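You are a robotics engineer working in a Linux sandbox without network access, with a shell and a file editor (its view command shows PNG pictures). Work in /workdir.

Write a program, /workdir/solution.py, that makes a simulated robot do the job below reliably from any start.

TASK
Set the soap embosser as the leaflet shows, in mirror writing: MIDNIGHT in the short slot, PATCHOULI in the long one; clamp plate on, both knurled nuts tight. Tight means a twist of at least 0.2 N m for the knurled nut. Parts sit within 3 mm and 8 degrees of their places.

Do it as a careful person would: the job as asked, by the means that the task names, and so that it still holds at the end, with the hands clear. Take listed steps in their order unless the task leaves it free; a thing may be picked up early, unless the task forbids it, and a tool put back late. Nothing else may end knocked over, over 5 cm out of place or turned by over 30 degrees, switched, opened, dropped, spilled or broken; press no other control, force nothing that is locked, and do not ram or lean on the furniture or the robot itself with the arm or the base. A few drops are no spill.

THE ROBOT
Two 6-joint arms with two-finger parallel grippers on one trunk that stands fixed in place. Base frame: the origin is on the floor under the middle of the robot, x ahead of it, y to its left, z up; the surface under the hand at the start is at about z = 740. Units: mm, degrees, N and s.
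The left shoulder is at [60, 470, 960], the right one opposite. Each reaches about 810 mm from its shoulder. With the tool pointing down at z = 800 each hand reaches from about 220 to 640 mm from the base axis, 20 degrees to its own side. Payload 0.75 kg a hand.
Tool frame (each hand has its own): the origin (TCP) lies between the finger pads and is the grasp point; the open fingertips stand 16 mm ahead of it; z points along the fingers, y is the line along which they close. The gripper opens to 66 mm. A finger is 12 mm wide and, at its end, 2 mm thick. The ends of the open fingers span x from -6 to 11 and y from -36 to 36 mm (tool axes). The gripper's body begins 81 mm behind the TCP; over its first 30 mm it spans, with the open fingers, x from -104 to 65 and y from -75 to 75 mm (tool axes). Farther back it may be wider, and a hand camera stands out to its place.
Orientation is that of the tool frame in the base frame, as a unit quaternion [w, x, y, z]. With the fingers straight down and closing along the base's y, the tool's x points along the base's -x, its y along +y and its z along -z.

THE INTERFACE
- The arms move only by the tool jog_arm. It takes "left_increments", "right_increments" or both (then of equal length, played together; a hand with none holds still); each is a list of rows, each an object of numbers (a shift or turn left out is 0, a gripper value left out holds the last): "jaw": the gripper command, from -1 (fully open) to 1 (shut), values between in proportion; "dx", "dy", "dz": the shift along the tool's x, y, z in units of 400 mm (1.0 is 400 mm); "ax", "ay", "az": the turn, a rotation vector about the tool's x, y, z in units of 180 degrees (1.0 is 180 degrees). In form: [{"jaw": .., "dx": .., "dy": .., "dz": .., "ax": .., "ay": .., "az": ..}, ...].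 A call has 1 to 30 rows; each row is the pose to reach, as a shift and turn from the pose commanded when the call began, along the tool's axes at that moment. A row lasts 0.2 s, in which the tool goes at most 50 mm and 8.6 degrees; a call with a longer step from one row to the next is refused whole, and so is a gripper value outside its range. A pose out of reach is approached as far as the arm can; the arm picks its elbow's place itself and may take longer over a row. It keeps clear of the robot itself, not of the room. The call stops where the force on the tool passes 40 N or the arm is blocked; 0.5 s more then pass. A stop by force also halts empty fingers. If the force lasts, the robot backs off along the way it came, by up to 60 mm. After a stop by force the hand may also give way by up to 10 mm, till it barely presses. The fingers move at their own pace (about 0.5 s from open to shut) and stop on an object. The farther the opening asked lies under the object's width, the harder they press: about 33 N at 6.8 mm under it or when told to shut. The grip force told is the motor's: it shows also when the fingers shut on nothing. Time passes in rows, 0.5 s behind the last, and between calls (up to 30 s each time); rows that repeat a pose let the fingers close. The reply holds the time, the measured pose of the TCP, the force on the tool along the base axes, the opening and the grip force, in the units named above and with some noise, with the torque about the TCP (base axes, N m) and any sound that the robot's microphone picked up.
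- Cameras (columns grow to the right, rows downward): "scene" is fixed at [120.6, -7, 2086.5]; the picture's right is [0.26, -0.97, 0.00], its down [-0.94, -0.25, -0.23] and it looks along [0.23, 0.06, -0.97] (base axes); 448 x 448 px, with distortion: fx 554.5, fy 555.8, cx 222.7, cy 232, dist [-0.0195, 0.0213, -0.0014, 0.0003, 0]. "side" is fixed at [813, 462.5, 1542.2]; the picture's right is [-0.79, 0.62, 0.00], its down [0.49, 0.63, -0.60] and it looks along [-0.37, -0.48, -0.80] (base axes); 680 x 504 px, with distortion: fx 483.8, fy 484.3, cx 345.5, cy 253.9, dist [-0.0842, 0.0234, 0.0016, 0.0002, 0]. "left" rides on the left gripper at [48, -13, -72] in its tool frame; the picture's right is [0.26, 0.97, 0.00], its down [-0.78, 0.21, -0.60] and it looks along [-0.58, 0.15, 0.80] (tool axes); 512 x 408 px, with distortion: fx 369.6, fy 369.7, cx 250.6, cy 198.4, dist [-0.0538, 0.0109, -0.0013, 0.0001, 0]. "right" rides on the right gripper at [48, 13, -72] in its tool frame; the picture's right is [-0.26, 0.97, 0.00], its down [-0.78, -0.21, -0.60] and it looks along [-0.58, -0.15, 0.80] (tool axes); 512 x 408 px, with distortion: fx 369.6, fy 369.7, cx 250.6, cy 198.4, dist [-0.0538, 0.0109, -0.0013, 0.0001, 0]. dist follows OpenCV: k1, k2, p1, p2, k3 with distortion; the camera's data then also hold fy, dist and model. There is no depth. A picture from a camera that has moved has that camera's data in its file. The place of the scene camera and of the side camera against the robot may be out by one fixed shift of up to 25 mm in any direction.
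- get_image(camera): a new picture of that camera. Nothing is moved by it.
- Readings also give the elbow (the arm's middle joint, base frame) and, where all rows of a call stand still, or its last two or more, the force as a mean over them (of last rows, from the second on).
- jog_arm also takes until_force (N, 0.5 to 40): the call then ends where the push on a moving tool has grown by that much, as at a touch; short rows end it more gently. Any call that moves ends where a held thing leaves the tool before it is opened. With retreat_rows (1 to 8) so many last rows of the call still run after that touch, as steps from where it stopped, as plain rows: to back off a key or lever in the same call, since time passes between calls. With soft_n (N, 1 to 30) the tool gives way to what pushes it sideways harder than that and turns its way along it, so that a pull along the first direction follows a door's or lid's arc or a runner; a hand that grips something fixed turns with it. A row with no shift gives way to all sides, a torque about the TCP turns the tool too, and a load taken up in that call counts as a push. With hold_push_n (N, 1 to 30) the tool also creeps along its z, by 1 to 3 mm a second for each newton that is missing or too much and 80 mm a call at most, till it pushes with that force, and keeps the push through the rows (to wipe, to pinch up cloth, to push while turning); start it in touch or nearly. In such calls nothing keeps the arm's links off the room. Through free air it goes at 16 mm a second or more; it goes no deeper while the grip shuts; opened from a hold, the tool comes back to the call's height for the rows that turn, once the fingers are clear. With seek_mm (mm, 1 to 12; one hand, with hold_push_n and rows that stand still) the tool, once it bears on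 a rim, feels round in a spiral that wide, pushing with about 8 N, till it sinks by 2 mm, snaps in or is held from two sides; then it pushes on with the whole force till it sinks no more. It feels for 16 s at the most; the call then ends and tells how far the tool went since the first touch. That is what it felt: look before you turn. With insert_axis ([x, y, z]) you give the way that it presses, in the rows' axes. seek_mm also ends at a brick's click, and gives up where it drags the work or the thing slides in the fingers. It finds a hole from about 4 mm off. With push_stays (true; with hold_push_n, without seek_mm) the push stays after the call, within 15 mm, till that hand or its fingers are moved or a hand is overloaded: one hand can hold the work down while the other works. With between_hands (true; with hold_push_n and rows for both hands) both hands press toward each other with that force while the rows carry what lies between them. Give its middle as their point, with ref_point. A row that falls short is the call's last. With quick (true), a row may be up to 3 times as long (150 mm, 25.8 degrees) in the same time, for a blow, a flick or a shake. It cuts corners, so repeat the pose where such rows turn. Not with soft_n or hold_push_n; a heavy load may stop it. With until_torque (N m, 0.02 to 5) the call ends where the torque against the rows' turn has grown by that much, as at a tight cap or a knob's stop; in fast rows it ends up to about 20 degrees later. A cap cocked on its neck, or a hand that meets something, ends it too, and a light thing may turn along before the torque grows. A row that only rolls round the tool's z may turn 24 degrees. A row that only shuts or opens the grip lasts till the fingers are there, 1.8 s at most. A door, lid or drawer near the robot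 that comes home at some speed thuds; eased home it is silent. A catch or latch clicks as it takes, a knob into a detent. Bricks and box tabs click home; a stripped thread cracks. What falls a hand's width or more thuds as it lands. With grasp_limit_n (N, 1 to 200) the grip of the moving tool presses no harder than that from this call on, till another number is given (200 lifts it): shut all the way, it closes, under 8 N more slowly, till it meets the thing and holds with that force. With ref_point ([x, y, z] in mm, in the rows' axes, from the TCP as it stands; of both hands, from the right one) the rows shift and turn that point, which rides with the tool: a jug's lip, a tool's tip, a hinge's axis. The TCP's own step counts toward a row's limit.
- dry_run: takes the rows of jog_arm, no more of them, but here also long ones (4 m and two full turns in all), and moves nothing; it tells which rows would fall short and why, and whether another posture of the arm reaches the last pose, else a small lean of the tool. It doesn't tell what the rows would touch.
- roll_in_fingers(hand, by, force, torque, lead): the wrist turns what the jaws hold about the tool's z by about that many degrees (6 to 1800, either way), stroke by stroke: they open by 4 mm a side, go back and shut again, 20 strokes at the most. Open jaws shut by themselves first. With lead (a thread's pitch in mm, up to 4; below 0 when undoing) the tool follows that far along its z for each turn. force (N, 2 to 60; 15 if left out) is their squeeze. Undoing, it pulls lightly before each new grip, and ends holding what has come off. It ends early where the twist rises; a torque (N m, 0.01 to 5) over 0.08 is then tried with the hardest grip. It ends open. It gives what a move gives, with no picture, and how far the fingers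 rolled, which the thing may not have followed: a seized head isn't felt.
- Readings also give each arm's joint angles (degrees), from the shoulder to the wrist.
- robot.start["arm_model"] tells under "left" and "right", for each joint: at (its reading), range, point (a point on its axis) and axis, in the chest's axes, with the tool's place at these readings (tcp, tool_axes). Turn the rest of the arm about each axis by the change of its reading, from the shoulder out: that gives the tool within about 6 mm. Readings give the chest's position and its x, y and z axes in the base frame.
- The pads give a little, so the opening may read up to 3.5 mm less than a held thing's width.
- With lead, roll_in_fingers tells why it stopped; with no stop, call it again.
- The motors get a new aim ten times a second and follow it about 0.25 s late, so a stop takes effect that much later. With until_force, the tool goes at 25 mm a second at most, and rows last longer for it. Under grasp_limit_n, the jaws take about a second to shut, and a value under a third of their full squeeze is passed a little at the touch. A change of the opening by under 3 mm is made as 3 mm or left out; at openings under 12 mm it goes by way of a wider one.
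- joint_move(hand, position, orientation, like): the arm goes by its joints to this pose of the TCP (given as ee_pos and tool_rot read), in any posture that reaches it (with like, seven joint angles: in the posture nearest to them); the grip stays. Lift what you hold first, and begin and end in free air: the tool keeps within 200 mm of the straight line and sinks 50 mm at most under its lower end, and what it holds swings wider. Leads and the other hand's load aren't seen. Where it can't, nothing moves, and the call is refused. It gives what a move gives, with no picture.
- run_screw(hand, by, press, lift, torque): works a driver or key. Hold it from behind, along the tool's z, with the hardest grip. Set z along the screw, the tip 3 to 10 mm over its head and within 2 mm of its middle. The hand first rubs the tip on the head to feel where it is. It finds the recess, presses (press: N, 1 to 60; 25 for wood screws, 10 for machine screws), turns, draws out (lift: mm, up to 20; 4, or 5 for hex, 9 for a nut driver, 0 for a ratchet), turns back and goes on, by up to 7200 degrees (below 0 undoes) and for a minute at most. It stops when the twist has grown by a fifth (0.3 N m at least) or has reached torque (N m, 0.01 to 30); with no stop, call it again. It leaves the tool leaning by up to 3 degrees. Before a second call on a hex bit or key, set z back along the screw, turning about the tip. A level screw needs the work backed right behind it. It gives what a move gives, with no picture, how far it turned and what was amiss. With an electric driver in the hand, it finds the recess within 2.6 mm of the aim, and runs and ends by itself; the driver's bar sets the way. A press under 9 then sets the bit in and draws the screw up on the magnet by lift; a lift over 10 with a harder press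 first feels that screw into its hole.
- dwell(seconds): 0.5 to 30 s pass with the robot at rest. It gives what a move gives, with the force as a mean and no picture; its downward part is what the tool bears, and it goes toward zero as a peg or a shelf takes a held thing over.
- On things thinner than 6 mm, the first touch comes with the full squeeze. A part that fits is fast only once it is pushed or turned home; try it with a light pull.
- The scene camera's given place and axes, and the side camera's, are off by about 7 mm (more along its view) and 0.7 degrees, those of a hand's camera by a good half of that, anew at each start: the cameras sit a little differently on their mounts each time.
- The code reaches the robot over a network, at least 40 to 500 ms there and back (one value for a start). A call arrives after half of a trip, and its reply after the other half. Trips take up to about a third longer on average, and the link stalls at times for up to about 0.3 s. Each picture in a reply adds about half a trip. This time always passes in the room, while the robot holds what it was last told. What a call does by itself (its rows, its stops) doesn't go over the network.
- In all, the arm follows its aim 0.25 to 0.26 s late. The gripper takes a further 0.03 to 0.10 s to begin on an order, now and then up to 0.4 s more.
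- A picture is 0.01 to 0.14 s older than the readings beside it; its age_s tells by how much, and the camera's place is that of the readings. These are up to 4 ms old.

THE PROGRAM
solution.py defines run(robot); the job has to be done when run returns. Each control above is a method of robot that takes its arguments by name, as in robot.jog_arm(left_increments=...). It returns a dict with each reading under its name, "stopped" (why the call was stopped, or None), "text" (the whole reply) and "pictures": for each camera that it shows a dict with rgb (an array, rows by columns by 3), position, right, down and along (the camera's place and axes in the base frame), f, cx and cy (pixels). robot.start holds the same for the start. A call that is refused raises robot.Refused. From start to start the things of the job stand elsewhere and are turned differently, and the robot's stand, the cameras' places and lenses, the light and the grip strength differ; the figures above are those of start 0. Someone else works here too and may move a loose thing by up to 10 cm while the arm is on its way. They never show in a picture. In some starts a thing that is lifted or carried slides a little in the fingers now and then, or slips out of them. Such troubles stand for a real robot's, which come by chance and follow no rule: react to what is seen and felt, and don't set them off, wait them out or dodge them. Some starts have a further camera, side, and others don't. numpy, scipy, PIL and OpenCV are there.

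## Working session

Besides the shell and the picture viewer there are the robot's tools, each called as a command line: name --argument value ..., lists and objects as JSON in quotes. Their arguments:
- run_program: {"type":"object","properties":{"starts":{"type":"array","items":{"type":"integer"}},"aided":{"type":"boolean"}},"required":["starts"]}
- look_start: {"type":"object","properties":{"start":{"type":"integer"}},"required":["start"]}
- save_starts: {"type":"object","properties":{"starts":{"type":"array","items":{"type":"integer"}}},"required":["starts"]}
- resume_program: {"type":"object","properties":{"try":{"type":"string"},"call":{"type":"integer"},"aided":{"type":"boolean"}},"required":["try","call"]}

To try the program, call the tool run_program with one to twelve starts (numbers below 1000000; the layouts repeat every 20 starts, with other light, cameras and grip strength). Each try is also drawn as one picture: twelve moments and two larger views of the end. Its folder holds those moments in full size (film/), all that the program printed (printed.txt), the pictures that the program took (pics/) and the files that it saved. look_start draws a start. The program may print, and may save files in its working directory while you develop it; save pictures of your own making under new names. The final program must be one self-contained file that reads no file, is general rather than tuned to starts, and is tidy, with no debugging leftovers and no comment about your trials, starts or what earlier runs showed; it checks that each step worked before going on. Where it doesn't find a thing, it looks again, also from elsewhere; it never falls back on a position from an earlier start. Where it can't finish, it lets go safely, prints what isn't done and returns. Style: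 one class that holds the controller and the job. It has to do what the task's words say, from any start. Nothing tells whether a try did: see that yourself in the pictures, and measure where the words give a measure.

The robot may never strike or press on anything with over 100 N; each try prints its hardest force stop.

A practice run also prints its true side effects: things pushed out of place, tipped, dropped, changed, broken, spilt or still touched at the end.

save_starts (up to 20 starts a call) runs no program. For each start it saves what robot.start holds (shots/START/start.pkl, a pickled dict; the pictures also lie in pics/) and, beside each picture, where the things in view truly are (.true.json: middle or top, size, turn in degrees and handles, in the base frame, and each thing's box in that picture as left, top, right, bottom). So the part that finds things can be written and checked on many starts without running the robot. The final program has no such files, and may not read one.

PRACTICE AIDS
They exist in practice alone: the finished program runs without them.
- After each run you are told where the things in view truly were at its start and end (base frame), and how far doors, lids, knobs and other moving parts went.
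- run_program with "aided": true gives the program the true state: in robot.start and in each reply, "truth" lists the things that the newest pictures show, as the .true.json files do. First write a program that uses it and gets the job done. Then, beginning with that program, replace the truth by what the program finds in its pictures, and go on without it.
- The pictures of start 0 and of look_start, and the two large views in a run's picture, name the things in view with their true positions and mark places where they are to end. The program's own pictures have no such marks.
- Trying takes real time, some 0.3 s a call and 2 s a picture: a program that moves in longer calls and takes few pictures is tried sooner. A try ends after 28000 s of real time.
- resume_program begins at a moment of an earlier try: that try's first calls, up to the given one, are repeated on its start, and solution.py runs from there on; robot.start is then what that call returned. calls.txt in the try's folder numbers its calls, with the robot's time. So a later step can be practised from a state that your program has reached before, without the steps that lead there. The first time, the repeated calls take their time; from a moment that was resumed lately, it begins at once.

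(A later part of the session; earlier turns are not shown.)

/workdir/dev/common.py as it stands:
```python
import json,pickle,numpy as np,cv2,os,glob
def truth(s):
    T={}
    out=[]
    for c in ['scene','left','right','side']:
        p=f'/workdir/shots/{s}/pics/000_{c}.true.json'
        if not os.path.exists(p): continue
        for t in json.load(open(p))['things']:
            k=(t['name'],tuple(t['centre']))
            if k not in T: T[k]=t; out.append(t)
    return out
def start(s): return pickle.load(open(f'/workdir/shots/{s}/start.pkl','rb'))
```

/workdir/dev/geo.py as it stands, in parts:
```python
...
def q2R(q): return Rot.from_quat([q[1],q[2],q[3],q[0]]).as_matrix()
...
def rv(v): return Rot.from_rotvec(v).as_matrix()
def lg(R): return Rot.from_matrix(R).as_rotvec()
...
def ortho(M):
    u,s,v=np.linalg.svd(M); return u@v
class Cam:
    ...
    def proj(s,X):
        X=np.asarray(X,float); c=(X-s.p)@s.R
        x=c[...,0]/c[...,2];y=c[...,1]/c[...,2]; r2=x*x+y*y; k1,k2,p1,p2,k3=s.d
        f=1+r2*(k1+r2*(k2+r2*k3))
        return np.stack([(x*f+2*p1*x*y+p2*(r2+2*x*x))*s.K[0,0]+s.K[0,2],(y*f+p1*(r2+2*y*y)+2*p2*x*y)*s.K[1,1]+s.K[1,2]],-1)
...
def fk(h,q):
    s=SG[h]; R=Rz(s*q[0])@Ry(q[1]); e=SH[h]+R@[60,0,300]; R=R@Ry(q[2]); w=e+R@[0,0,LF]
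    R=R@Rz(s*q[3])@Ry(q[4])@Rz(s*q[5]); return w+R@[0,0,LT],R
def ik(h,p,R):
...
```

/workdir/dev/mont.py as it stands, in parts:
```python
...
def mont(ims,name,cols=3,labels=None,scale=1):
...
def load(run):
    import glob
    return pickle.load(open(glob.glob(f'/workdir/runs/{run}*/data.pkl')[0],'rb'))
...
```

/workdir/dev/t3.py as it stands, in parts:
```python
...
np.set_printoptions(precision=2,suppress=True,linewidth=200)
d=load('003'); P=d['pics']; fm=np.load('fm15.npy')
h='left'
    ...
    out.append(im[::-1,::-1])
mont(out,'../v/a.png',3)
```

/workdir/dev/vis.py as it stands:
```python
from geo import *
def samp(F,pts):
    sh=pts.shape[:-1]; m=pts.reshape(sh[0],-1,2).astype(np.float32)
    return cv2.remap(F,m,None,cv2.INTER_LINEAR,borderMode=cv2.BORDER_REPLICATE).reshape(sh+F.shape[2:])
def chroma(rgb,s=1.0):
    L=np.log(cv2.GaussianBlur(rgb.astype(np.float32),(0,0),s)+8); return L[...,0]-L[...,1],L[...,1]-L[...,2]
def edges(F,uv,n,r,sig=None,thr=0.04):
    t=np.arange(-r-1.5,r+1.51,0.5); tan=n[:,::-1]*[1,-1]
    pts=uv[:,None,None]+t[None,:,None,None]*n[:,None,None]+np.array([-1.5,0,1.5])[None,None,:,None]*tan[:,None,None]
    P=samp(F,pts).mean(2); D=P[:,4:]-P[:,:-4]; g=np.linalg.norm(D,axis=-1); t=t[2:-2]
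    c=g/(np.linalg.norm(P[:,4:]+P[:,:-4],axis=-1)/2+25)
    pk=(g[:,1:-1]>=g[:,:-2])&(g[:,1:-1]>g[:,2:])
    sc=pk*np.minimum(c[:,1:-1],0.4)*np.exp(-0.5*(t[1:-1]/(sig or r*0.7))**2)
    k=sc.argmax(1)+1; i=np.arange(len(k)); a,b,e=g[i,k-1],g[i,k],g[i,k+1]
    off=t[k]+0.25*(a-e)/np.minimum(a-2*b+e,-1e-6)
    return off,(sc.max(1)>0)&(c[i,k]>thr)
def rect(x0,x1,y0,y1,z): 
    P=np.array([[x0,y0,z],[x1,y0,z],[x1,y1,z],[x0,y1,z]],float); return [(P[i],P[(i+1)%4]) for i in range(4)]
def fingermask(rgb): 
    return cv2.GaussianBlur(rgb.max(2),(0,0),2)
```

run_program --starts '[15,22]'

```text
start 15: the program ran to its end; ended at 375 s after 267 calls; force stops 0; side effects: none; picture: runs/004_start15/film.png
truly, at the start (base frame, mm): clamp plate middle [342.0, 156.0, 762.0], turned -90.0 degrees; letter m block middle [301.0, -84.0, 762.0], turned 142.0 degrees; letter i block middle [410.0, 307.0, 762.0], turned 104.0 degrees; letter d block middle [286.0, 365.0, 762.0], turned -116.0 degrees; letter n block middle [476.0, -112.0, 762.0], turned 166.0 degrees; letter i block middle [298.0, 297.0, 762.0], turned -9.0 degrees; letter g block middle [252.0, 240.0, 748.0], turned -90.0 degrees; letter h block middle [540.0, 430.0, 754.0], turned 117.0 degrees; letter t block middle [475.0, 4.0, 762.0], turned 100.0 degrees; letter p block middle [247.0, 9.0, 747.0], turned 18.0 degrees; letter a block middle [363.0, 319.0, 762.0], turned -23.0 degrees; letter t block middle [563.0, 23.0, 747.0], turned -3.0 degrees; letter c block middle [553.0, 86.0, 747.0], turned 38.0 degrees; letter h block middle [515.0, 121.0, 762.0], turned -125.0 degrees; letter o block middle [508.0, 222.0, 762.0], turned -92.0 degrees; letter u block middle [355.0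, -83.0, 762.0], turned -16.0 degrees
truly, at the end (base frame, mm): clamp plate middle [342.0, 156.0, 762.0], turned -90.0 degrees; letter m block middle [301.0, -84.0, 762.0], turned 142.0 degrees; letter i block middle [410.0, 307.0, 762.0], turned 104.0 degrees; letter d block middle [286.0, 365.0, 762.0], turned -116.0 degrees; letter n block middle [476.0, -112.0, 762.0], turned 166.0 degrees; letter i block middle [298.0, 297.0, 762.0], turned -9.0 degrees; letter g block middle [252.0, 240.0, 748.0], turned -90.0 degrees; letter h block middle [540.0, 430.0, 754.0], turned 117.0 degrees; letter t block middle [475.0, 4.0, 762.0], turned 100.0 degrees; letter p block middle [247.0, 9.0, 747.0], turned 18.0 degrees; letter a block middle [363.0, 319.0, 762.0], turned -23.0 degrees; letter t block middle [563.0, 23.0, 747.0], turned -3.0 degrees; letter c block middle [553.0, 86.0, 747.0], turned 38.0 degrees; letter h block middle [515.0, 121.0, 762.0], turned -125.0 degrees; letter o block middle [508.0, 222.0, 762.0], turned -92.0 degrees; letter u block middle [355.0, -83.0, 762.0], turned -16.0 degrees

start 22: the program ran to its end; ended at 461 s after 267 calls; force stops 0; side effects: none; picture: runs/004_start22/film.png
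truly, at the start (base frame, mm): clamp plate middle [342.0, 156.0, 762.0], turned -90.0 degrees; letter m block middle [554.0, 130.0, 747.0], turned -61.0 degrees; letter i block middle [299.0, 319.0, 762.0], turned -7.0 degrees; letter d block middle [519.0, 339.0, 762.0], turned 125.0 degrees; letter n block middle [451.0, -87.0, 762.0], turned -85.0 degrees; letter i block middle [431.0, 308.0, 762.0], turned -66.0 degrees; letter g block middle [267.0, 207.0, 754.0], turned 146.0 degrees; letter h block middle [336.0, 427.0, 762.0], turned 128.0 degrees; letter t block middle [329.0, 3.0, 762.0], turned -102.0 degrees; letter p block middle [325.0, -106.0, 762.0], turned -80.0 degrees; letter a block middle [544.0, 168.0, 747.0], turned -163.0 degrees; letter t block middle [509.0, 40.0, 762.0], turned -107.0 degrees; letter c block middle [548.0, 192.0, 747.0], turned -40.0 degrees; letter h block middle [346.0, 328.0, 762.0], turned 38.0 degrees; letter o block middle [542.0, -13.0, 754.0], turned 114.0 degrees; letter u block middle [266.0, 41.0, 754.0], turned 48.0 degrees
truly, at the end (base frame, mm): clamp plate middle [342.0, 156.0, 762.0], turned -90.0 degrees; letter m block middle [554.0, 130.0, 747.0], turned -61.0 degrees; letter i block middle [299.0, 319.0, 762.0], turned -7.0 degrees; letter d block middle [519.0, 339.0, 762.0], turned 125.0 degrees; letter n block middle [451.0, -87.0, 762.0], turned -85.0 degrees; letter i block middle [431.0, 308.0, 762.0], turned -66.0 degrees; letter g block middle [267.0, 207.0, 754.0], turned 146.0 degrees; letter h block middle [336.0, 427.0, 762.0], turned 128.0 degrees; letter t block middle [329.0, 3.0, 762.0], turned -102.0 degrees; letter p block middle [325.0, -106.0, 762.0], turned -80.0 degrees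; letter a block middle [544.0, 168.0, 747.0], turned -163.0 degrees; letter t block middle [509.0, 40.0, 762.0], turned -107.0 degrees; letter c block middle [548.0, 192.0, 747.0], turned -40.0 degrees; letter h block middle [346.0, 328.0, 762.0], turned 38.0 degrees; letter o block middle [542.0, -13.0, 754.0], turned 114.0 degrees; letter u block middle [266.0, 41.0, 754.0], turned 48.0 degrees
```

```bash
cd /workdir/dev; cat > t4.py <<'E'
from common import *; from mont import *; from vis import *
np.set_printoptions(precision=2,suppress=True,linewidth=220)
for run in ('004_start15','004_start22'):
    d=load(run); h='left'; print(run)
    def qq(e):
        t,r,c=e; return ik(h,np.array(r['left_ee_pos']),q2R(r['left_tool_rot'])),ik(h,*c[h])
    for j in range(6):
        L=[qq(e) for e in d['log'] if e[0]==f'step{j}']; q0=L[-1][1]
        if j==0: print('cmd ',np.array([l[1][j]-q0[j] for l in L]))
        print('step',j,np.array([l[0][j]-q0[j] for l in L]), 'back',np.array([(qq(e)[0]-qq(e)[1])[j] for e in d['log'] if e[0] in(f'back{j}1',f'back{j}-1')]))
    print(np.array([qq(e)[0]-qq(e)[1] for e in d['log'] if e[0]=='dwell'])[[0,1,3,7]])
    L=np.array([qq(e) for e in d['log'][1:71]]); e=L[1:,0]-L[1:,1]; dq=L[1:,1]-L[:-1,1]
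    for j in range(6):
        a=e[dq[:,j]>3,j]; b=e[dq[:,j]<-3,j]; print(j,'+ %.2f %.2f  - %.2f %.2f'%(a.mean(),a.std(),b.mean(),b.std()))
E
python3 t4.py
```

```text
004_start15
cmd  [ 1.   2.   2.3  2.6  2.3  2.   1.7  1.4  1.1  0.8  0.5  0.  -0.5 -1.   0. ]
step 0 [ 0.77  1.85  2.11  2.35  2.37  2.39  2.24  1.82  1.62  1.05  0.86  0.22 -0.17 -0.63 -0.3 ] back [-0.05 -0.23]
step 1 [0.48 1.47 2.05 2.12 2.11 2.14 2.12 2.09 2.11 1.91 1.7  1.47 0.76 0.32 0.25] back [ 1.02 -0.3 ]
step 2 [ 0.05  1.14  1.68  2.04  2.01  1.99  1.99  1.61  1.64  1.07  0.86  0.51 -0.42 -1.05 -0.71] back [ 0.18 -1.07]
step 3 [ 0.84  1.96  2.39  2.54  2.74  2.61  2.    1.94  1.59  1.07  1.03  0.27  0.18 -0.47 -0.21] back [0.41 0.26]
step 4 [ 0.46  1.75  2.17  2.2   2.18  1.96  1.96  1.64  1.26  1.06  0.66  0.12 -0.44 -0.98 -0.48] back [0.44 0.14]
step 5 [ 0.61  1.48  1.49  1.94  2.29  2.02  2.02  1.6   1.07  1.    0.63 -0.15 -0.15 -0.83 -0.55] back [ 0.1  -0.47]
[[-0.31 -0.26 -0.34 -0.03 -0.   -0.36]
 [-0.3  -0.29 -0.23 -0.03 -0.08 -0.36]
 [-0.23 -0.2  -0.29 -0.06  0.04 -0.28]
 [-0.27 -0.12 -0.29  0.11  0.12 -0.35]]
0 + -0.22 0.10  - 0.24 0.16
1 + -0.18 0.30  - 0.91 0.25
2 + -0.49 0.22  - 0.23 0.54
3 + 0.36 0.34  - 0.48 0.21
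4 + 0.09 0.32  - 0.14 0.23
5 + -0.44 0.29  - 0.04 0.36
004_start22
cmd  [ 1.   2.   2.3  2.6  2.3  2.   1.7  1.4  1.1  0.8  0.5  0.  -0.5 -1.   0. ]
step 0 [ 0.7   1.81  1.89  2.18  2.24  2.25  1.89  1.73  1.47  1.22  0.82  0.13 -0.28 -0.8  -0.44] back [ 0.21 -0.09]
step 1 [ 0.36  1.42  1.89  2.11  2.13  2.13  2.16  2.1   2.16  1.99  1.5   0.98  0.71 -0.24 -0.24] back [ 1.39 -0.35]
step 2 [ 0.44  1.6   1.97  2.43  2.41  2.43  2.    1.82  1.47  1.22  1.19  0.8   0.13 -0.91 -0.35] back [-0.2  -0.32]
step 3 [ 0.83  1.71  1.95  2.61  2.41  2.4   2.04  1.6   1.35  1.1   0.79  0.26 -0.48 -0.91 -0.4 ] back [ 0.47 -0.22]
step 4 [ 0.88  1.65  2.23  2.23  2.3   2.04  1.87  1.53  1.27  1.26  0.58  0.35 -0.58 -0.89 -0.18] back [0.43 0.01]
step 5 [ 0.59  1.57  1.6   1.92  1.93  1.93  1.77  1.78  1.61  0.94  0.93  0.27 -0.05 -0.88 -0.66] back [ 0.57 -0.34]
[[-0.54 -0.65 -0.03  0.12 -0.28 -0.56]
 [-0.5  -0.57 -0.08  0.07 -0.16 -0.52]
 [-0.48 -0.48 -0.05  0.01 -0.14 -0.48]
 [-0.41 -0.47  0.12  0.07 -0.18 -0.48]]
0 + -0.21 0.15  - 0.25 0.21
1 + -0.25 0.30  - 0.81 0.24
2 + -0.47 0.18  - 0.21 0.48
3 + 0.08 0.24  - 0.20 0.21
4 + 0.11 0.26  - 0.26 0.21
5 + -0.38 0.21  - 0.32 0.18
```

```bash
cd /workdir/dev; cat >> vis.py <<'E'
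def sample_edges(E,step=5.0):
    X=[];T=[]
    for a,b in E:
        L=np.linalg.norm(b-a); n=max(2,int(round((L-2)/step))); s=1.5/L+(1-3/L)*(np.arange(n)+.5)/n
        X.append(a+(b-a)*s[:,None]); T.append(np.tile((b-a)/L,(n,1)))
    return np.vstack(X),np.vstack(T)
def inview(c,X,fm):
    C=(X-c.p)@c.R; ok=(C[:,2]>20)&(np.abs(C[:,:2]).max(1)<C[:,2]); uv=c.proj(X)
    ok&=(uv>4).all(1)&(uv<[507,403]).all(1); ok[ok]=fm[uv[ok,1].astype(int),uv[ok,0].astype(int)]==0
    return ok
def lin(c,X,T):
    uv=c.proj(X); J=np.stack([c.proj(X+e*0.1)-uv for e in np.eye(3)],-1)/0.1
    t=np.einsum('nij,nj->ni',J,T); n=t[:,::-1]*[1,-1]/np.linalg.norm(t,axis=1)[:,None]
    return uv,n,np.einsum('ni,nij->nj',n,J)
E
cat > t5.py <<'E'
from common import *; from mont import *; from vis import *
from scipy.optimize import least_squares
np.set_printoptions(precision=2,suppress=True,linewidth=200)
fx,fy,fz=451.5,156,762
FR=rect(fx-32.3,fx+32.3,fy-118.3,fy+118.3,fz)+rect(fx+16-10.8,fx+16+10.8,fy-57.1,fy+57.1,fz)+rect(fx-16-10.8,fx-16+10.8,fy-64.1,fy+64.1,fz)
PL=rect(312,372,40,272,764)+rect(358-7.6,358+7.6,156-56.9,156+56.9,764)+rect(326-7.6,326+7.6,156-63.9,156+63.9,764)
X,T=sample_edges(FR+PL)
def fitcam(c,F,fm,rs,prior):
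    p0,R0=c.p.copy(),c.R.copy()
    for r in rs:
        ok=inview(c,X,fm); uv,n,g=lin(c,X[ok],T[ok]); off,gd=edges(F,uv,n,r)
        J=-np.hstack([g,np.cross(X[ok]-c.p,g)*np.pi/180])[gd]; off=off[gd]; x0=np.r_[c.p-p0,np.degrees(lg(c.R@R0.T))]; d=np.zeros(6)
        for s in (r/2,r/3,r/4,r/5,r/6):
            s=max(s,.35); w=1/(1+((off-J@d)/s)**2)**2/s**2/4; H=J.T@(J*w[:,None]); d=np.linalg.solve(H+prior,J.T@(w*off)-prior@x0)
        c.p=c.p+d[:3]; c.R=rv(np.radians(d[3:]))@c.R
    e=off-J@d
    return H,(np.abs(e)<.7).sum()/ok.sum(),ok.sum()
def shift(c,rgb,fm):
    a,b=chroma(rgb); teal=((a<-.12)*2.-1)*(fm==0); wood=((a>.17)*2.-1)*(fm==0)
    def poly(E):
        m=np.zeros((408,512),np.float32); U=np.vstack([c.proj(np.linspace(p,q,10)) for p,q in E]); cv2.fillPoly(m,[U.astype(np.int32)],1); return m
    pl=poly(PL[:4])-poly(PL[4:8])-poly(PL[8:]); fr=poly(FR[:4]); k=np.ones((15,15))
    t1=2*pl-cv2.dilate(pl,k); t2=cv2.dilate(fr,k)-2*fr
    pad=lambda m:np.pad(m,70).astype(np.float32)
    S=cv2.matchTemplate(pad(teal),t1,cv2.TM_CCORR)+cv2.matchTemplate(pad(wood),t2,cv2.TM_CCORR)
    v,u=np.array(np.unravel_index(S.argmax(),S.shape))-70
    c.R=c.R@rv([v/370,-u/370,0])
for run in ('004_start15','004_start22'):
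    d=load(run); P=d['pics']; h='left'
    mx=np.percentile([p[2]['rgb'].max(2) for p in P[:70]],85,axis=0); fm=cv2.dilate((mx<50).astype(np.uint8),np.ones((7,7)))
    Q=[ik(h,np.array(p[3]['left_ee_pos']),q2R(p[3]['left_tool_rot'])) for p in P]
    MP=np.array([48.4,-12.9,-72]); MR=ortho(np.array([[.256,.9666,-.001],[-.7752,.2055,-.5973],[-.5772,.1533,.8021]]).T)
    def camk(i,k):
        c=Cam(P[i][2]); p,R=fk(h,Q[i]+k[:6]); c.p=p+R@(MP+k[6:9]); c.R=R@rv(np.radians(k[9:12]))@MR; return c
    k=np.zeros(12); prior=np.diag(1/np.array([8,8,8,2,2,2.])**2)
    for it in range(3):
        res={}
        for i in range(len(P) if it else 25):
            F=P[i][2]['rgb'].astype(np.float32); best=None
            for mode in (0,1):
                c=camk(i,k)
                if mode: shift(c,P[i][2]['rgb'],fm)
                try: H,sc,n=fitcam(c,F,fm,(14,12,10,8,5,3,2,2),prior)
                except Exception as e: continue
                if best is None or sc>best[2]: best=(c,H,sc,n)
                if sc>.8: break
            if best and best[2]>.7: res[i]=best
        def f(k):
            o=[k/np.array([2]*6+[4]*3+[.4]*3)]
            for i,(c,H,sc,n) in res.items():
                m=camk(i,k); C=np.linalg.inv(H+1e-6*np.eye(6))+np.diag([2,2,2,.4,.4,.4])**2
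                o.append(np.linalg.solve(np.linalg.cholesky(C),np.r_[c.p-m.p,np.degrees(lg(c.R@m.R.T))]))
            return np.concatenate(o)
        k=least_squares(f,k).x; print(run,len(res),k,np.median([r[2] for r in res.values()]))
    pickle.dump(dict(k=k,Q=Q,res={i:(c.p,c.R,H,sc,n) for i,(c,H,sc,n) in res.items()}),open(f'cal{run}.pkl','wb'))
    for i in range(70,82):
        if i in res:
            c=res[i][0]; m=camk(i,k); print(P[i][0],c.p-m.p,np.degrees(lg(c.R@m.R.T)),res[i][2:],np.sqrt(np.diag(np.linalg.inv(res[i][1]))))
E
time python3 t5.py
```

```text
004_start15 25 [-0.84 -1.8   2.12  3.87 -2.98 -4.34 -0.73  0.03  3.1  -0.25 -0.09  0.18] 0.9524940617577197
004_start15 82 [-0.69 -1.88  2.06  3.85 -2.92 -4.14 -1.53  1.01  4.5  -0.13 -0.2   0.16] 0.9593019816622301
004_start15 82 [-0.68 -1.91  2.07  3.84 -2.91 -4.13 -1.64  1.04  4.65 -0.12 -0.19  0.16] 0.9589241955569838
back01 [-0.76  0.56 -0.61] [-0.32  0.1   0.06] (np.float64(0.9649122807017544), np.int64(342)) [0.41 0.6  0.26 0.12 0.11 0.05]
back0-1 [-0.52  0.62 -0.71] [-0.33  0.07  0.08] (np.float64(0.9590643274853801), np.int64(342)) [0.41 0.61 0.25 0.13 0.11 0.05]
back11 [-0.61  0.72 -0.52] [-0.28  0.17  0.1 ] (np.float64(0.9589442815249267), np.int64(341)) [0.36 0.54 0.23 0.12 0.1  0.05]
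back1-1 [-0.41  0.73 -0.71] [-0.34  0.15  0.09] (np.float64(0.9563953488372093), np.int64(344)) [0.41 0.6  0.25 0.12 0.11 0.05]
back21 [-0.31  0.68 -0.04] [-0.4   0.05  0.03] (np.float64(0.9534883720930233), np.int64(344)) [0.39 0.58 0.25 0.12 0.1  0.05]
back2-1 [-0.67  0.69 -0.76] [-0.25  0.14  0.1 ] (np.float64(0.967930029154519), np.int64(343)) [0.44 0.65 0.26 0.13 0.11 0.05]
back31 [-0.43  0.84 -0.59] [-0.24  0.08 -0.04] (np.float64(0.956140350877193), np.int64(342)) [0.42 0.61 0.26 0.13 0.11 0.05]
back3-1 [-0.68  0.63 -0.47] [-0.25  0.12  0.13] (np.float64(0.9565217391304348), np.int64(345)) [0.4  0.61 0.25 0.13 0.11 0.05]
back41 [-0.44  0.76 -0.82] [-0.37  0.14  0.07] (np.float64(0.9594202898550724), np.int64(345)) [0.4  0.6  0.25 0.12 0.11 0.05]
back4-1 [-0.67  0.62 -0.56] [-0.28  0.11  0.02] (np.float64(0.956268221574344), np.int64(343)) [0.41 0.61 0.25 0.13 0.11 0.05]
back51 [-0.48  0.66 -0.55] [-0.38  0.17  0.08] (np.float64(0.9588235294117647), np.int64(340)) [0.41 0.6  0.26 0.12 0.11 0.05]
back5-1 [-0.63  0.48 -0.56] [-0.29  0.09  0.01] (np.float64(0.9588235294117647), np.int64(340)) [0.41 0.6  0.26 0.12 0.11 0.05]
004_start22 25 [ 0.35  0.14 -0.27 -1.29  0.49  2.57  0.44  0.85  3.34  0.05 -0.24 -0.11] 0.9298701298701298
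004_start22 82 [ 0.31  0.32 -0.32 -1.3   0.53  2.56  1.66  0.8   2.66 -0.02 -0.37 -0.11] 0.9299363520111602
004_start22 82 [ 0.31  0.33 -0.33 -1.3   0.53  2.56  1.68  0.79  2.65 -0.03 -0.38 -0.11] 0.9303183229813665
back01 [0.99 0.67 0.21] [-0.14  0.17  0.  ] (np.float64(0.91005291005291), np.int64(378)) [0.42 0.55 0.26 0.12 0.11 0.05]
back0-1 [0.78 0.9  0.11] [-0.19  0.14 -0.04] (np.float64(0.8962765957446809), np.int64(376)) [0.44 0.56 0.27 0.12 0.12 0.05]
back11 [0.9  1.02 0.57] [-0.28  0.15 -0.  ] (np.float64(0.8915343915343915), np.int64(378)) [0.37 0.5  0.24 0.11 0.1  0.04]
back1-1 [0.82 0.88 0.13] [-0.15  0.16 -0.02] (np.float64(0.8918205804749341), np.int64(379)) [0.44 0.57 0.27 0.12 0.11 0.05]
back21 [ 1.21  0.77 -0.18] [-0.31  0.11 -0.07] (np.float64(0.8947368421052632), np.int64(380)) [0.42 0.56 0.26 0.12 0.11 0.05]
back2-1 [ 0.23  1.31 -0.62] [-0.09  0.16 -0.05] (np.float64(0.9023746701846965), np.int64(379)) [0.44 0.56 0.27 0.12 0.11 0.05]
back31 [ 0.94  1.   -0.04] [-0.15 -0.01 -0.15] (np.float64(0.8868421052631579), np.int64(380)) [0.42 0.55 0.26 0.12 0.11 0.04]
back3-1 [0.73 0.65 0.12] [-0.28  0.24  0.  ] (np.float64(0.89501312335958), np.int64(381)) [0.42 0.55 0.26 0.12 0.11 0.05]
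back41 [ 1.16  0.68 -0.01] [-0.26  0.1   0.  ] (np.float64(0.8973684210526316), np.int64(380)) [0.43 0.56 0.27 0.12 0.11 0.05]
back4-1 [0.59 1.02 0.06] [-0.18  0.17 -0.06] (np.float64(0.8986666666666666), np.int64(375)) [0.44 0.56 0.27 0.12 0.11 0.05]
back51 [ 0.82  1.08 -0.07] [-0.29  0.14 -0.17] (np.float64(0.8962765957446809), np.int64(376)) [0.44 0.56 0.27 0.12 0.11 0.05]
back5-1 [ 0.9   0.91 -0.01] [-0.2   0.2   0.02] (np.float64(0.9047619047619048), np.int64(378)) [0.42 0.56 0.26 0.12 0.11 0.05]
real	0m16.475s
user	0m16.386s
sys	0m0.204s
```

```bash
cd /workdir/dev; cat > t6.py <<'E'
from common import *; from mont import *; from vis import *
from scipy.optimize import least_squares
import itertools
np.set_printoptions(precision=2,suppress=True,linewidth=200)
h='left'
MP=np.array([48.4,-12.9,-72]); MR=ortho(np.array([[.256,.9666,-.001],[-.7752,.2055,-.5973],[-.5772,.1533,.8021]]).T)
def chain(q):
    s=SG[h]; R=Rz(s*q[0]); A=[s*R[:,2],R[:,1],R[:,1]]; R=R@Ry(q[1]); e=SH[h]+R@[60,0,300]; R=R@Ry(q[2]); w=e+R@[0,0,LF]; A.append(s*R[:,2])
    R=R@Rz(s*q[3]); A.append(R[:,1]); R=R@Ry(q[4]); A.append(s*R[:,2]); R=R@Rz(s*q[5])
    return np.array(A),np.array([SH[h],SH[h],e,w,w,w]),w+R@[0,0,LT],R
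def tau(q,cx=-8,cz=-110):
    A,O,p,R=chain(q); ms=[(1,0.8,(O[1]+O[2])/2+(O[2]-O[1])*.2),(2,0.75,(O[2]+O[3])/2),(5,.7,p+R@[cx,0,cz])]
    return np.array([sum(m*9.81*A[j]@np.cross(c-O[j],[0,0,-1])/1000 for l,m,c in ms if l>=j) for j in range(6)])
for run in ('004_start15','004_start22'):
    D=pickle.load(open(f'cal{run}.pkl','rb')); Q=D['Q']; res={i:r for i,r in D['res'].items() if i<71}
    J=[];Y=[];W=[];TAU=[]
    k0=D['k']
    def camk(q,k):
        p,R=fk(h,q+k[:6]); return p+R@(MP+k[6:9]),R@rv(np.radians(k[9:12]))@MR
    for i,(p,R,H,sc,n) in res.items():
        p0,R0=camk(Q[i],k0); y=np.r_[p-p0,np.degrees(lg(R@R0.T))]; j=[]
        for a in range(12):
            p1,R1=camk(Q[i],k0+np.eye(12)[a]*.01); j.append(np.r_[p1-p0,np.degrees(lg(R1@R0.T))]/.01)
        for e in np.eye(3): j.append(np.r_[e,0,0,0])
        for e in np.eye(3)[:2]: j.append(np.r_[np.cross(e,p0-[400,150,760])*np.pi/180,e])
        j=np.array(j).T; J.append(j); Y.append(y+j[:,:12]@k0); W.append(np.linalg.inv(np.linalg.cholesky(np.linalg.inv(H)+np.diag([.2,.2,.2,.05,.05,.05])**2))); TAU.append(tau(Q[i]))
    QQ=np.array([Q[i] for i in res]); TAU=np.array(TAU)
    def fit(feats,show=False):
        A=np.array([np.hstack([J[n]]+[J[n][:,[j]]*f[n] for j,f in feats]) for n in range(len(J))]); WA=np.einsum('nij,njk->nik',W,A).reshape(-1,A.shape[2]); WY=np.einsum('nij,nj->ni',W,Y).ravel()
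        pr=np.diag(1/np.array([3]*6+[4]*3+[.4]*3+[.5,.5,.5,.01,.01]+[2]*len(feats))**2); x=np.linalg.solve(WA.T@WA+pr,WA.T@WY); E=np.array(Y)-A@x
        if show: print('chi',np.sqrt(np.mean((WY-WA@x)**2)),'rms',E.std(0),'\n x',x)
        return np.sqrt(np.mean((WY-WA@x)**2)),E
    print(run); fit([],True)
    C={}
    for j in range(6):
        if j: 
            C[f'tau{j}']=(j,TAU[:,j]/TAU[:,j].std())
            for s in (.01,.03,.1,.3): C[f'tanh{j}_{s}']=(j,np.tanh(TAU[:,j]/s))
        for m in (1,2,3):
            C[f'sin{m}q{j}']=(j,np.sin(m*np.radians(QQ[:,j]))); C[f'cos{m}q{j}']=(j,np.cos(m*np.radians(QQ[:,j])))
        C[f'lin{j}']=(j,QQ[:,j]/57.3)
    sel=[]
    for it in range(8):
        b=min((n for n in C if n not in sel),key=lambda n:fit([C[m] for m in sel+[n]])[0]); sel.append(b); print(b,round(fit([C[m] for m in sel])[0],2),end='; ')
    print(); fit([C[m] for m in sel],True); print(TAU.mean(0),TAU.std(0))
E
python3 t6.py
```

```text
004_start15
chi 1.7165020456767466 rms [1.04 0.96 0.84 0.21 0.26 0.11] 
 x [-0.89 -0.48  0.07  3.53 -2.34 -4.19 -1.54  0.43  2.98 -0.14 -0.2   0.07 -7.85  2.83 -0.54 -0.07  0.06]
sin1q2 1.69; tanh3_0.01 1.67; cos3q3 1.67; cos2q3 1.66; sin1q0 1.66; cos2q5 1.65; tau4 1.65; cos3q0 1.65; 
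chi 1.6495796096451938 rms [1.02 0.98 0.82 0.2  0.26 0.11] 
 x [-0.63 -0.52  0.46  3.68 -2.39 -4.15 -1.44  0.44  2.84 -0.14 -0.2   0.07 -7.23  2.99 -0.61 -0.07  0.05 -0.34  0.04  0.24 -0.33 -0.37 -0.03 -0.02 -0.08]
[ 0.    6.21  2.85 -0.05 -0.03 -0.  ] [0.   1.27 0.16 0.15 0.11 0.01]
004_start22
chi 1.435847678117434 rms [1.   0.8  0.54 0.19 0.23 0.1 ] 
 x [ 0.26  0.14  0.05 -1.22  0.42  2.57  1.67  0.82  2.71 -0.09 -0.36 -0.06  1.28 -1.25  0.44  0.04 -0.03]
lin2 1.42; cos1q5 1.4; cos3q5 1.39; cos3q2 1.39; tanh5_0.01 1.39; sin3q0 1.38; lin5 1.38; sin2q2 1.38; 
chi 1.381275263790815 rms [0.99 0.74 0.53 0.18 0.23 0.09] 
 x [ 0.25  0.   -0.31 -1.23  0.39  2.59  1.83  0.84  2.25 -0.07 -0.36 -0.06  1.69 -1.68 -0.35  0.03 -0.03  0.33 -0.09 -0.03  0.22 -0.02  0.02 -0.01  0.51]
[ 0.    6.21  2.85 -0.05 -0.03 -0.  ] [0.   1.27 0.16 0.15 0.11 0.01]
```

```bash
cd /workdir/dev; cat > t7.py <<'E'
from common import *; from mont import *; from vis import *
np.set_printoptions(precision=2,suppress=True,linewidth=200)
h='left'
MP=np.array([48.4,-12.9,-72]); MR=ortho(np.array([[.256,.9666,-.001],[-.7752,.2055,-.5973],[-.5772,.1533,.8021]]).T)
names=['fw','fl','fz','fx','fy','sx','sw','l1','l2','wx','ww','wl1','wl2','pw','pl']
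D0=np.array([32.3,118.3,762,451.5,156,16,10.8,57.1,64.1,16,7.6,56.9,63.9,30,116])
def model(D):
    fw,fl,fz,fx,fy,sx,sw,l1,l2,wx,ww,wl1,wl2,pw,pl=D
    return rect(fx-fw,fx+fw,fy-fl,fy+fl,fz)+rect(fx+sx-sw,fx+sx+sw,fy-l1,fy+l1,fz)+rect(fx-sx-sw,fx-sx+sw,fy-l2,fy+l2,fz)+rect(342-pw,342+pw,156-pl,156+pl,764)+rect(342+wx-ww,342+wx+ww,156-wl1,156+wl1,764)+rect(342-wx-ww,342-wx+ww,156-wl2,156+wl2,764)
def pts(D):
    X=[];T=[];I=[]
    for j,(a,b) in enumerate(model(D)):
        n=24 if j%2 else 6; X.append(a+(b-a)*((np.arange(n)+1)/(n+1))[:,None]); T.append(np.tile((b-a)/np.linalg.norm(b-a),(n,1))); I+=[j]*n
    return np.vstack(X),np.vstack(T),np.array(I)
def cam(pic,q,k):
    c=Cam(pic); s=SG[h]; q=q+k[:6]; R=rv(np.radians([k[15],k[16],0]))@Rz(s*q[0])@Ry(q[1]); e=SH[h]+k[12:15]+R@[60,0,300+k[17]]; R=R@Ry(q[2]); w=e+R@[0,0,LF+k[18]]
    R=R@Rz(s*q[3])@Ry(q[4])@Rz(s*q[5]); p=w+R@[0,0,LT]
    c.p=p+R@(MP+k[6:9]); c.R=R@rv(np.radians(k[9:12]))@MR; c.K[0,0]+=k[19]; c.K[1,1]+=k[19]; c.K[0,2]+=k[20]; c.K[1,2]+=k[21]; return c
for run in ('004_start15','004_start22'):
  C=pickle.load(open(f'cal{run}.pkl','rb')); Q=C['Q']; P=load(run)['pics']
  mx=np.percentile([p[2]['rgb'].max(2) for p in P[:70]],85,axis=0); fm=cv2.dilate((mx<50).astype(np.uint8),np.ones((7,7)))
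  X,T,I=pts(D0); obs={}
  for i,(p,R,*_) in C['res'].items():
    if i>70: continue
    c=Cam(P[i][2]); c.p,c.R=p,R; ok=inview(c,X,fm); uv,n,g=lin(c,X[ok],T[ok]); off,gd=edges(P[i][2]['rgb'].astype(np.float32),uv,n,2); gd&=np.abs(off)<1.5
    obs[i]=(np.where(ok)[0][gd],(uv+n*off[:,None])[gd],n[gd])
  for label,sg in (('offs+base',[5,5,5,.01,.01,.01,.01,.01,.01,.01]),('links',[.01,.01,.01,.01,.01,5,5,.01,.01,.01]),('all',[5,5,5,.5,.5,5,5,3,3,3])):
    sig=np.array([3]*6+[4]*3+[.4]*3+sg+[1]*13+[.3,.02]); x=np.r_[C['k'],np.zeros(10),np.zeros(15)]
    def f(x):
        X,_,_=pts(D0+x[22:]); return np.concatenate([((cam(P[i][2],Q[i],x).proj(X[o[0]])-o[1])*o[2]).sum(1) for i,o in obs.items()])
    for it in range(4):
        e=f(x); J=np.stack([(f(x+.01*u)-e)/.01 for u in np.eye(len(x))],1); w=(1/(1+(e/.7)**2) if it else np.ones(len(e)))/.4**2/20
        H=J.T@(J*w[:,None])+np.diag(1/sig**2); x=x-np.linalg.solve(H,J.T@(w*e)+x/sig**2)
    e=f(x); print(run,label,'rms %.3f mad %.3f'%(e.std(),np.median(np.abs(e))*1.48),x[:22]); print('   ',dict(zip(names,(D0+x[22:]).round(2).tolist())))
  print('sd',np.sqrt(np.diag(np.linalg.inv(H)))[:22])
E
time python3 t7.py
```

```text
004_start15 offs+base rms 0.428 mad 0.376 [ -1.22  -0.58  -0.16   3.35  -2.3   -4.41  -0.99  -0.08   1.86  -0.3   -0.11   0.08 -11.52   1.44  -1.94  -0.01   0.01  -0.     0.    -0.    -0.    -0.  ]
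    {'fw': 32.39, 'fl': 118.41, 'fz': 763.1, 'fx': 452.22, 'fy': 156.03, 'sx': 16.1, 'sw': 10.83, 'l1': 57.38, 'l2': 64.35, 'wx': 16.02, 'ww': 7.63, 'wl1': 57.1, 'wl2': 64.05, 'pw': 30.11, 'pl': 116.01}
004_start15 links rms 0.845 mad 0.800 [-0.4  -0.24  0.22  3.47 -2.48 -3.96 -1.26 -0.15 -0.87 -0.13 -0.15  0.08 -0.01 -0.   -0.   -0.03  0.04 -5.1  -4.31 -0.    0.   -0.  ]
    {'fw': 31.84, 'fl': 116.72, 'fz': 762.27, 'fx': 450.75, 'fy': 155.67, 'sx': 15.82, 'sw': 10.64, 'l1': 56.52, 'l2': 63.43, 'wx': 15.83, 'ww': 7.53, 'wl1': 56.39, 'wl2': 63.28, 'pw': 29.77, 'pl': 115.98}
004_start15 all rms 0.414 mad 0.355 [-1.21 -0.52 -0.15  3.35 -2.3  -4.46 -1.36 -0.16  1.91 -0.23 -0.04  0.08 -9.51  1.28 -0.27 -0.14  0.41 -0.78 -0.29 -0.97 -0.65 -0.6 ]
    {'fw': 32.25, 'fl': 118.25, 'fz': 762.32, 'fx': 452.02, 'fy': 155.99, 'sx': 16.03, 'sw': 10.78, 'l1': 57.27, 'l2': 64.27, 'wx': 16.01, 'ww': 7.62, 'wl1': 57.01, 'wl2': 63.98, 'pw': 30.08, 'pl': 116.0}
sd [0.02 0.1  0.03 0.01 0.01 0.4  0.21 0.34 0.29 0.04 0.05 0.4  0.43 0.34 0.46 0.06 0.1  0.24 0.28 0.49 0.33 0.39]
004_start22 offs+base rms 0.420 mad 0.347 [ 0.39  0.31  0.08 -1.1   0.4   2.68  1.74  0.44  1.87 -0.12 -0.28 -0.05  3.04 -0.58  1.61  0.01 -0.01  0.    0.    0.   -0.   -0.  ]
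    {'fw': 32.1, 'fl': 118.16, 'fz': 761.52, 'fx': 451.96, 'fy': 155.95, 'sx': 15.97, 'sw': 10.8, 'l1': 57.29, 'l2': 64.31, 'wx': 16.01, 'ww': 7.67, 'wl1': 57.02, 'wl2': 64.06, 'pw': 30.04, 'pl': 115.99}
004_start22 links rms 0.463 mad 0.414 [ 0.19  0.06  0.02 -1.14  0.45  2.56  1.71  0.49  2.67 -0.16 -0.27 -0.05  0.    0.    0.    0.02 -0.03  1.37  0.99  0.   -0.   -0.  ]
    {'fw': 32.26, 'fl': 118.61, 'fz': 761.85, 'fx': 452.32, 'fy': 156.02, 'sx': 16.05, 'sw': 10.86, 'l1': 57.5, 'l2': 64.52, 'wx': 16.05, 'ww': 7.7, 'wl1': 57.2, 'wl2': 64.25, 'pw': 30.12, 'pl': 116.01}
004_start22 all rms 0.407 mad 0.333 [ 0.38  0.22  0.11 -1.1   0.39  2.6   1.67  0.34  2.32  0.01 -0.16 -0.05  1.51 -0.74  0.16  0.13 -0.36  0.25  0.19 -0.29 -0.9  -1.2 ]
    {'fw': 32.2, 'fl': 118.25, 'fz': 762.26, 'fx': 452.06, 'fy': 155.96, 'sx': 16.02, 'sw': 10.83, 'l1': 57.35, 'l2': 64.35, 'wx': 16.01, 'ww': 7.68, 'wl1': 57.08, 'wl2': 64.09, 'pw': 30.05, 'pl': 116.0}
sd [0.02 0.09 0.03 0.01 0.01 0.4  0.19 0.36 0.26 0.04 0.05 0.39 0.41 0.32 0.44 0.05 0.09 0.23 0.28 0.46 0.31 0.38]
real	0m14.144s
user	0m15.259s
sys	0m0.256s
```

```bash
cd /workdir/dev; cat > cal.py <<'E'
from common import *; from mont import *; from vis import *
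MP={'left':np.array([48.4,-12.9,-72]),'right':np.array([48.4,12.9,-72])}
MR={'left':ortho(np.array([[.256,.9666,-.001],[-.7752,.2055,-.5973],[-.5772,.1533,.8021]]).T),'right':ortho(np.array([[-.256,.9666,-.001],[-.7752,-.2055,-.5973],[-.5772,-.1533,.8021]]).T)}
K15=np.array([-1.21,-0.52,-0.15,3.35,-2.3,-4.46,-1.36,-0.16,1.91,-0.23,-0.04,0.08,-9.51,1.28,-0.27,-0.14,0.41,-0.78,-0.29,-0.97,-0.65,-0.6])
K22=np.array([0.38,0.22,0.11,-1.1,0.39,2.6,1.67,0.34,2.32,0.01,-0.16,-0.05,1.51,-0.74,0.16,0.13,-0.36,0.25,0.19,-0.29,-0.9,-1.2])
def camof(P,k,h='left'):
    r=P[3]; q=ik(h,np.array(r[h+'_ee_pos']),q2R(r[h+'_tool_rot']))
    c=Cam(P[2]); s=SG[h]; q=q+k[:6]; R=rv(np.radians([k[15],k[16],0]))@Rz(s*q[0])@Ry(q[1]); e=SH[h]+k[12:15]+R@[60,0,300+k[17]]; R=R@Ry(q[2]); w=e+R@[0,0,LF+k[18]]
    R=R@Rz(s*q[3])@Ry(q[4])@Rz(s*q[5]); p=w+R@[0,0,LT]; c.tool=(p,R)
    c.p=p+R@(MP[h]+k[6:9]); c.R=R@rv(np.radians(k[9:12]))@MR[h]; c.K[0,0]+=k[19]; c.K[1,1]+=k[19]; c.K[0,2]+=k[20]; c.K[1,2]+=k[21]; return c
def ringpts(a,b,z): return np.array([[-a,-b,z],[a,-b,z],[a,b,z],[-a,b,z]],float)
def solid(V):
    from scipy.spatial import ConvexHull
    return np.unique(ConvexHull(V).equations.round(6),axis=0)
def hidden(X,eye,solids,eps=.25):
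    D=eye-X; L=np.linalg.norm(D,axis=-1,keepdims=True); D=D/L; out=np.zeros(X.shape[:-1],bool)
    for S in solids:
        num=-(X@S[:,:3].T+S[:,3]+.05); den=D@S[:,:3].T; t=num/np.where(np.abs(den)<1e-9,1e-9,den)
        out|=np.where(den>=0,t,1e9).min(-1)-np.maximum(np.where(den<0,t,-1e9).max(-1),0)>eps
    return out
def blockmodel(a=7,b=7,f=9.5,hf=4,cb=1,ht=27,ct=1.5,cbx=1):
    R0,R1,R2=ringpts(a-cbx,f-cb,0),ringpts(a,f,cb),ringpts(a,f,hf); B0,B1,B2=ringpts(a,b,hf),ringpts(a,b,ht-ct),ringpts(a-ct,b-ct,ht)
    E=[(R[i],R[(i+1)%4]) for R in(R0,R1,B1,B2) for i in range(4)]+[(R[i],R[i+1]) for R in(R2,B0) for i in(0,2)]+[(A[i],B[i]) for A,B in((R1,R2),(B0,B1)) for i in range(4)]
    return E,[solid(np.vstack([R0,R1,R2])),solid(np.vstack([B0,B1,B2]))]
E
cat > t8.py <<'E'
from cal import *
from scipy.optimize import least_squares
np.set_printoptions(precision=2,suppress=True,linewidth=200)
P=load('003')['pics']; fm=np.load('fm15.npy')
B=[(410,307,104),(363,319,-23),(508,222,-92),(515,121,-125),(475,4,100)]
cams={i:camof(P[i],K15) for i in range(4,32)}
nm='a b f hf cb ht ct cbx'.split(); x=np.r_[[7,7,9.5,4,1,27,1.5,1],np.array(B,float).ravel()]
def pts(x):
    E,S=blockmodel(*x[:8]); X=np.vstack([a+(b-a)*np.linspace(.2,.8,4)[:,None] for a,b in E]); T=np.repeat([(b-a)/np.linalg.norm(b-a) for a,b in E],4,0); return X,T,S
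for r in (3,2,2,1.5,1.5):
    X,T,S=pts(x); obs=[]
    for i,c in cams.items():
        for k in range(5):
            bx,by,yaw=x[8+3*k:11+3*k]; R=Rz(yaw); o=np.array([bx,by,748])
            if np.linalg.norm(c.p-o)>190 or (k<2 and i>30): continue
            ok=inview(c,X@R.T+o,fm)&~hidden(X,(c.p-o)@R,S)
            if ok.sum()<20: continue
            uv,n,g=lin(c,X[ok]@R.T+o,T[ok]@R.T); off,gd=edges(P[i][2]['rgb'].astype(np.float32),uv,n,r)
            obs.append((i,k,np.where(ok)[0][gd],(uv+n*off[:,None])[gd],n[gd]))
    def f(y):
        X=pts(y)[0]; return np.concatenate([((cams[i].proj(X[j]@Rz(y[10+3*k]).T+[y[8+3*k],y[9+3*k],748])-u)*n).sum(1) for i,k,j,u,n in obs]+[(y-x)*.3])
    x=least_squares(f,x,loss='cauchy',f_scale=.5).x; print(len(obs),dict(zip(nm,x[:8].round(2).tolist())),x[8:])
obs.sort(key=lambda o:np.linalg.norm(cams[o[0]].p-[x[8+3*o[1]],x[9+3*o[1]],760])); out=[]
X,T,S=pts(x)
for i,k,j,u,n in obs[:8]:
    c=cams[i]; W=X[j]@Rz(x[10+3*k]).T+[x[8+3*k],x[9+3*k],748]; uv=c.proj(W); m=uv.mean(0).round(); im=cv2.getRectSubPix(P[i][2]['rgb'][...,::-1].copy(),(131,131),tuple(m)); im=cv2.resize((255*(im/255.)**.6).astype(np.uint8),None,fx=3,fy=3,interpolation=cv2.INTER_CUBIC)
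    for a in (uv-m+65)*3+1: cv2.circle(im,(int(a[0]*16),int(a[1]*16)),16,(0,0,255),-1,cv2.LINE_AA,4)
    out.append(im[::-1,::-1])
mont(out,'../v/a.png',4)
# mosaic of the table
P=load('004_start15')['pics']; xs,ys=np.meshgrid(np.arange(150,750,1.),np.arange(-300,550,1.),indexing='ij'); st=[]
for p in P[:70]:
    c=camof(p,K15); X=np.stack([xs,ys,xs*0+748],-1).reshape(-1,3); ok=inview(c,X,fm); uv=c.proj(X).reshape(xs.shape+(2,)); v=samp(p[2]['rgb'],uv).astype(np.float16); v[~ok.reshape(xs.shape)]=np.nan; st.append(v)
st=np.array(st); M=np.stack([np.nanmedian(st[...,k].astype(np.float32),0) for k in range(3)],-1); M=np.nan_to_num(M).astype(np.uint8); cv2.imwrite('../v/b.png',M[::-1,::-1,::-1])
a,b=chroma(M,.7); w=a>.12
for y in (-80,0,330,400): i=np.where(w[:,y+300])[0]; i=i[(i>80)&(i<450)]; print('y',y,i.min()+150,i.max()+150)
for X in (320,400,480): i=np.where(w[X-150])[0]; i=i[i>150]; print('x',X,i.min()-300,i.max()-300)
E
python3 t8.py 2>&1 | grep -v Warn
```

```text
  st=np.array(st); M=np.stack([np.nanmedian(st[...,k].astype(np.float32),0) for k in range(3)],-1); M=np.nan_to_num(M).astype(np.uint8); cv2.imwrite('../v/b.png',M[::-1,::-1,::-1])
14 {'a': 6.91, 'b': 6.99, 'f': 9.26, 'hf': 4.37, 'cb': 1.59, 'ht': 26.58, 'ct': 1.31, 'cbx': 1.0} [ 410.05  307.35  105.53  362.72  318.84  -22.65  507.86  222.11  -91.64  515.05  121.11 -124.77  475.      4.    100.  ]
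15 {'a': 6.91, 'b': 7.01, 'f': 9.28, 'hf': 5.53, 'cb': 1.86, 'ht': 26.54, 'ct': 1.3, 'cbx': 1.01} [ 409.85  307.52  104.06  362.69  318.82  -22.74  507.7   222.15  -92.02  515.03  121.1  -124.84  475.      4.    100.  ]
15 {'a': 6.93, 'b': 7.0, 'f': 9.34, 'hf': 5.95, 'cb': 1.99, 'ht': 26.54, 'ct': 1.28, 'cbx': 1.11} [ 409.79  307.46  103.79  362.69  318.81  -22.74  507.65  222.15  -92.28  515.01  121.11 -125.28  475.      4.    100.  ]
15 {'a': 6.94, 'b': 7.0, 'f': 9.36, 'hf': 5.96, 'cb': 2.0, 'ht': 26.53, 'ct': 1.27, 'cbx': 1.09} [ 409.79  307.54  103.32  362.7   318.8   -22.75  507.64  222.14  -92.27  515.    121.13 -125.64  475.      4.    100.  ]
15 {'a': 6.94, 'b': 7.0, 'f': 9.35, 'hf': 5.95, 'cb': 1.99, 'ht': 26.51, 'ct': 1.26, 'cbx': 1.09} [ 409.8   307.55  102.66  362.7   318.8   -22.76  507.63  222.15  -92.26  514.99  121.12 -125.62  475.      4.    100.  ]
y -80 286 522
y 0 286 523
y 330 285 522
y 400 290 523
x 320 -121 433
x 400 -121 435
x 480 -109 435
```

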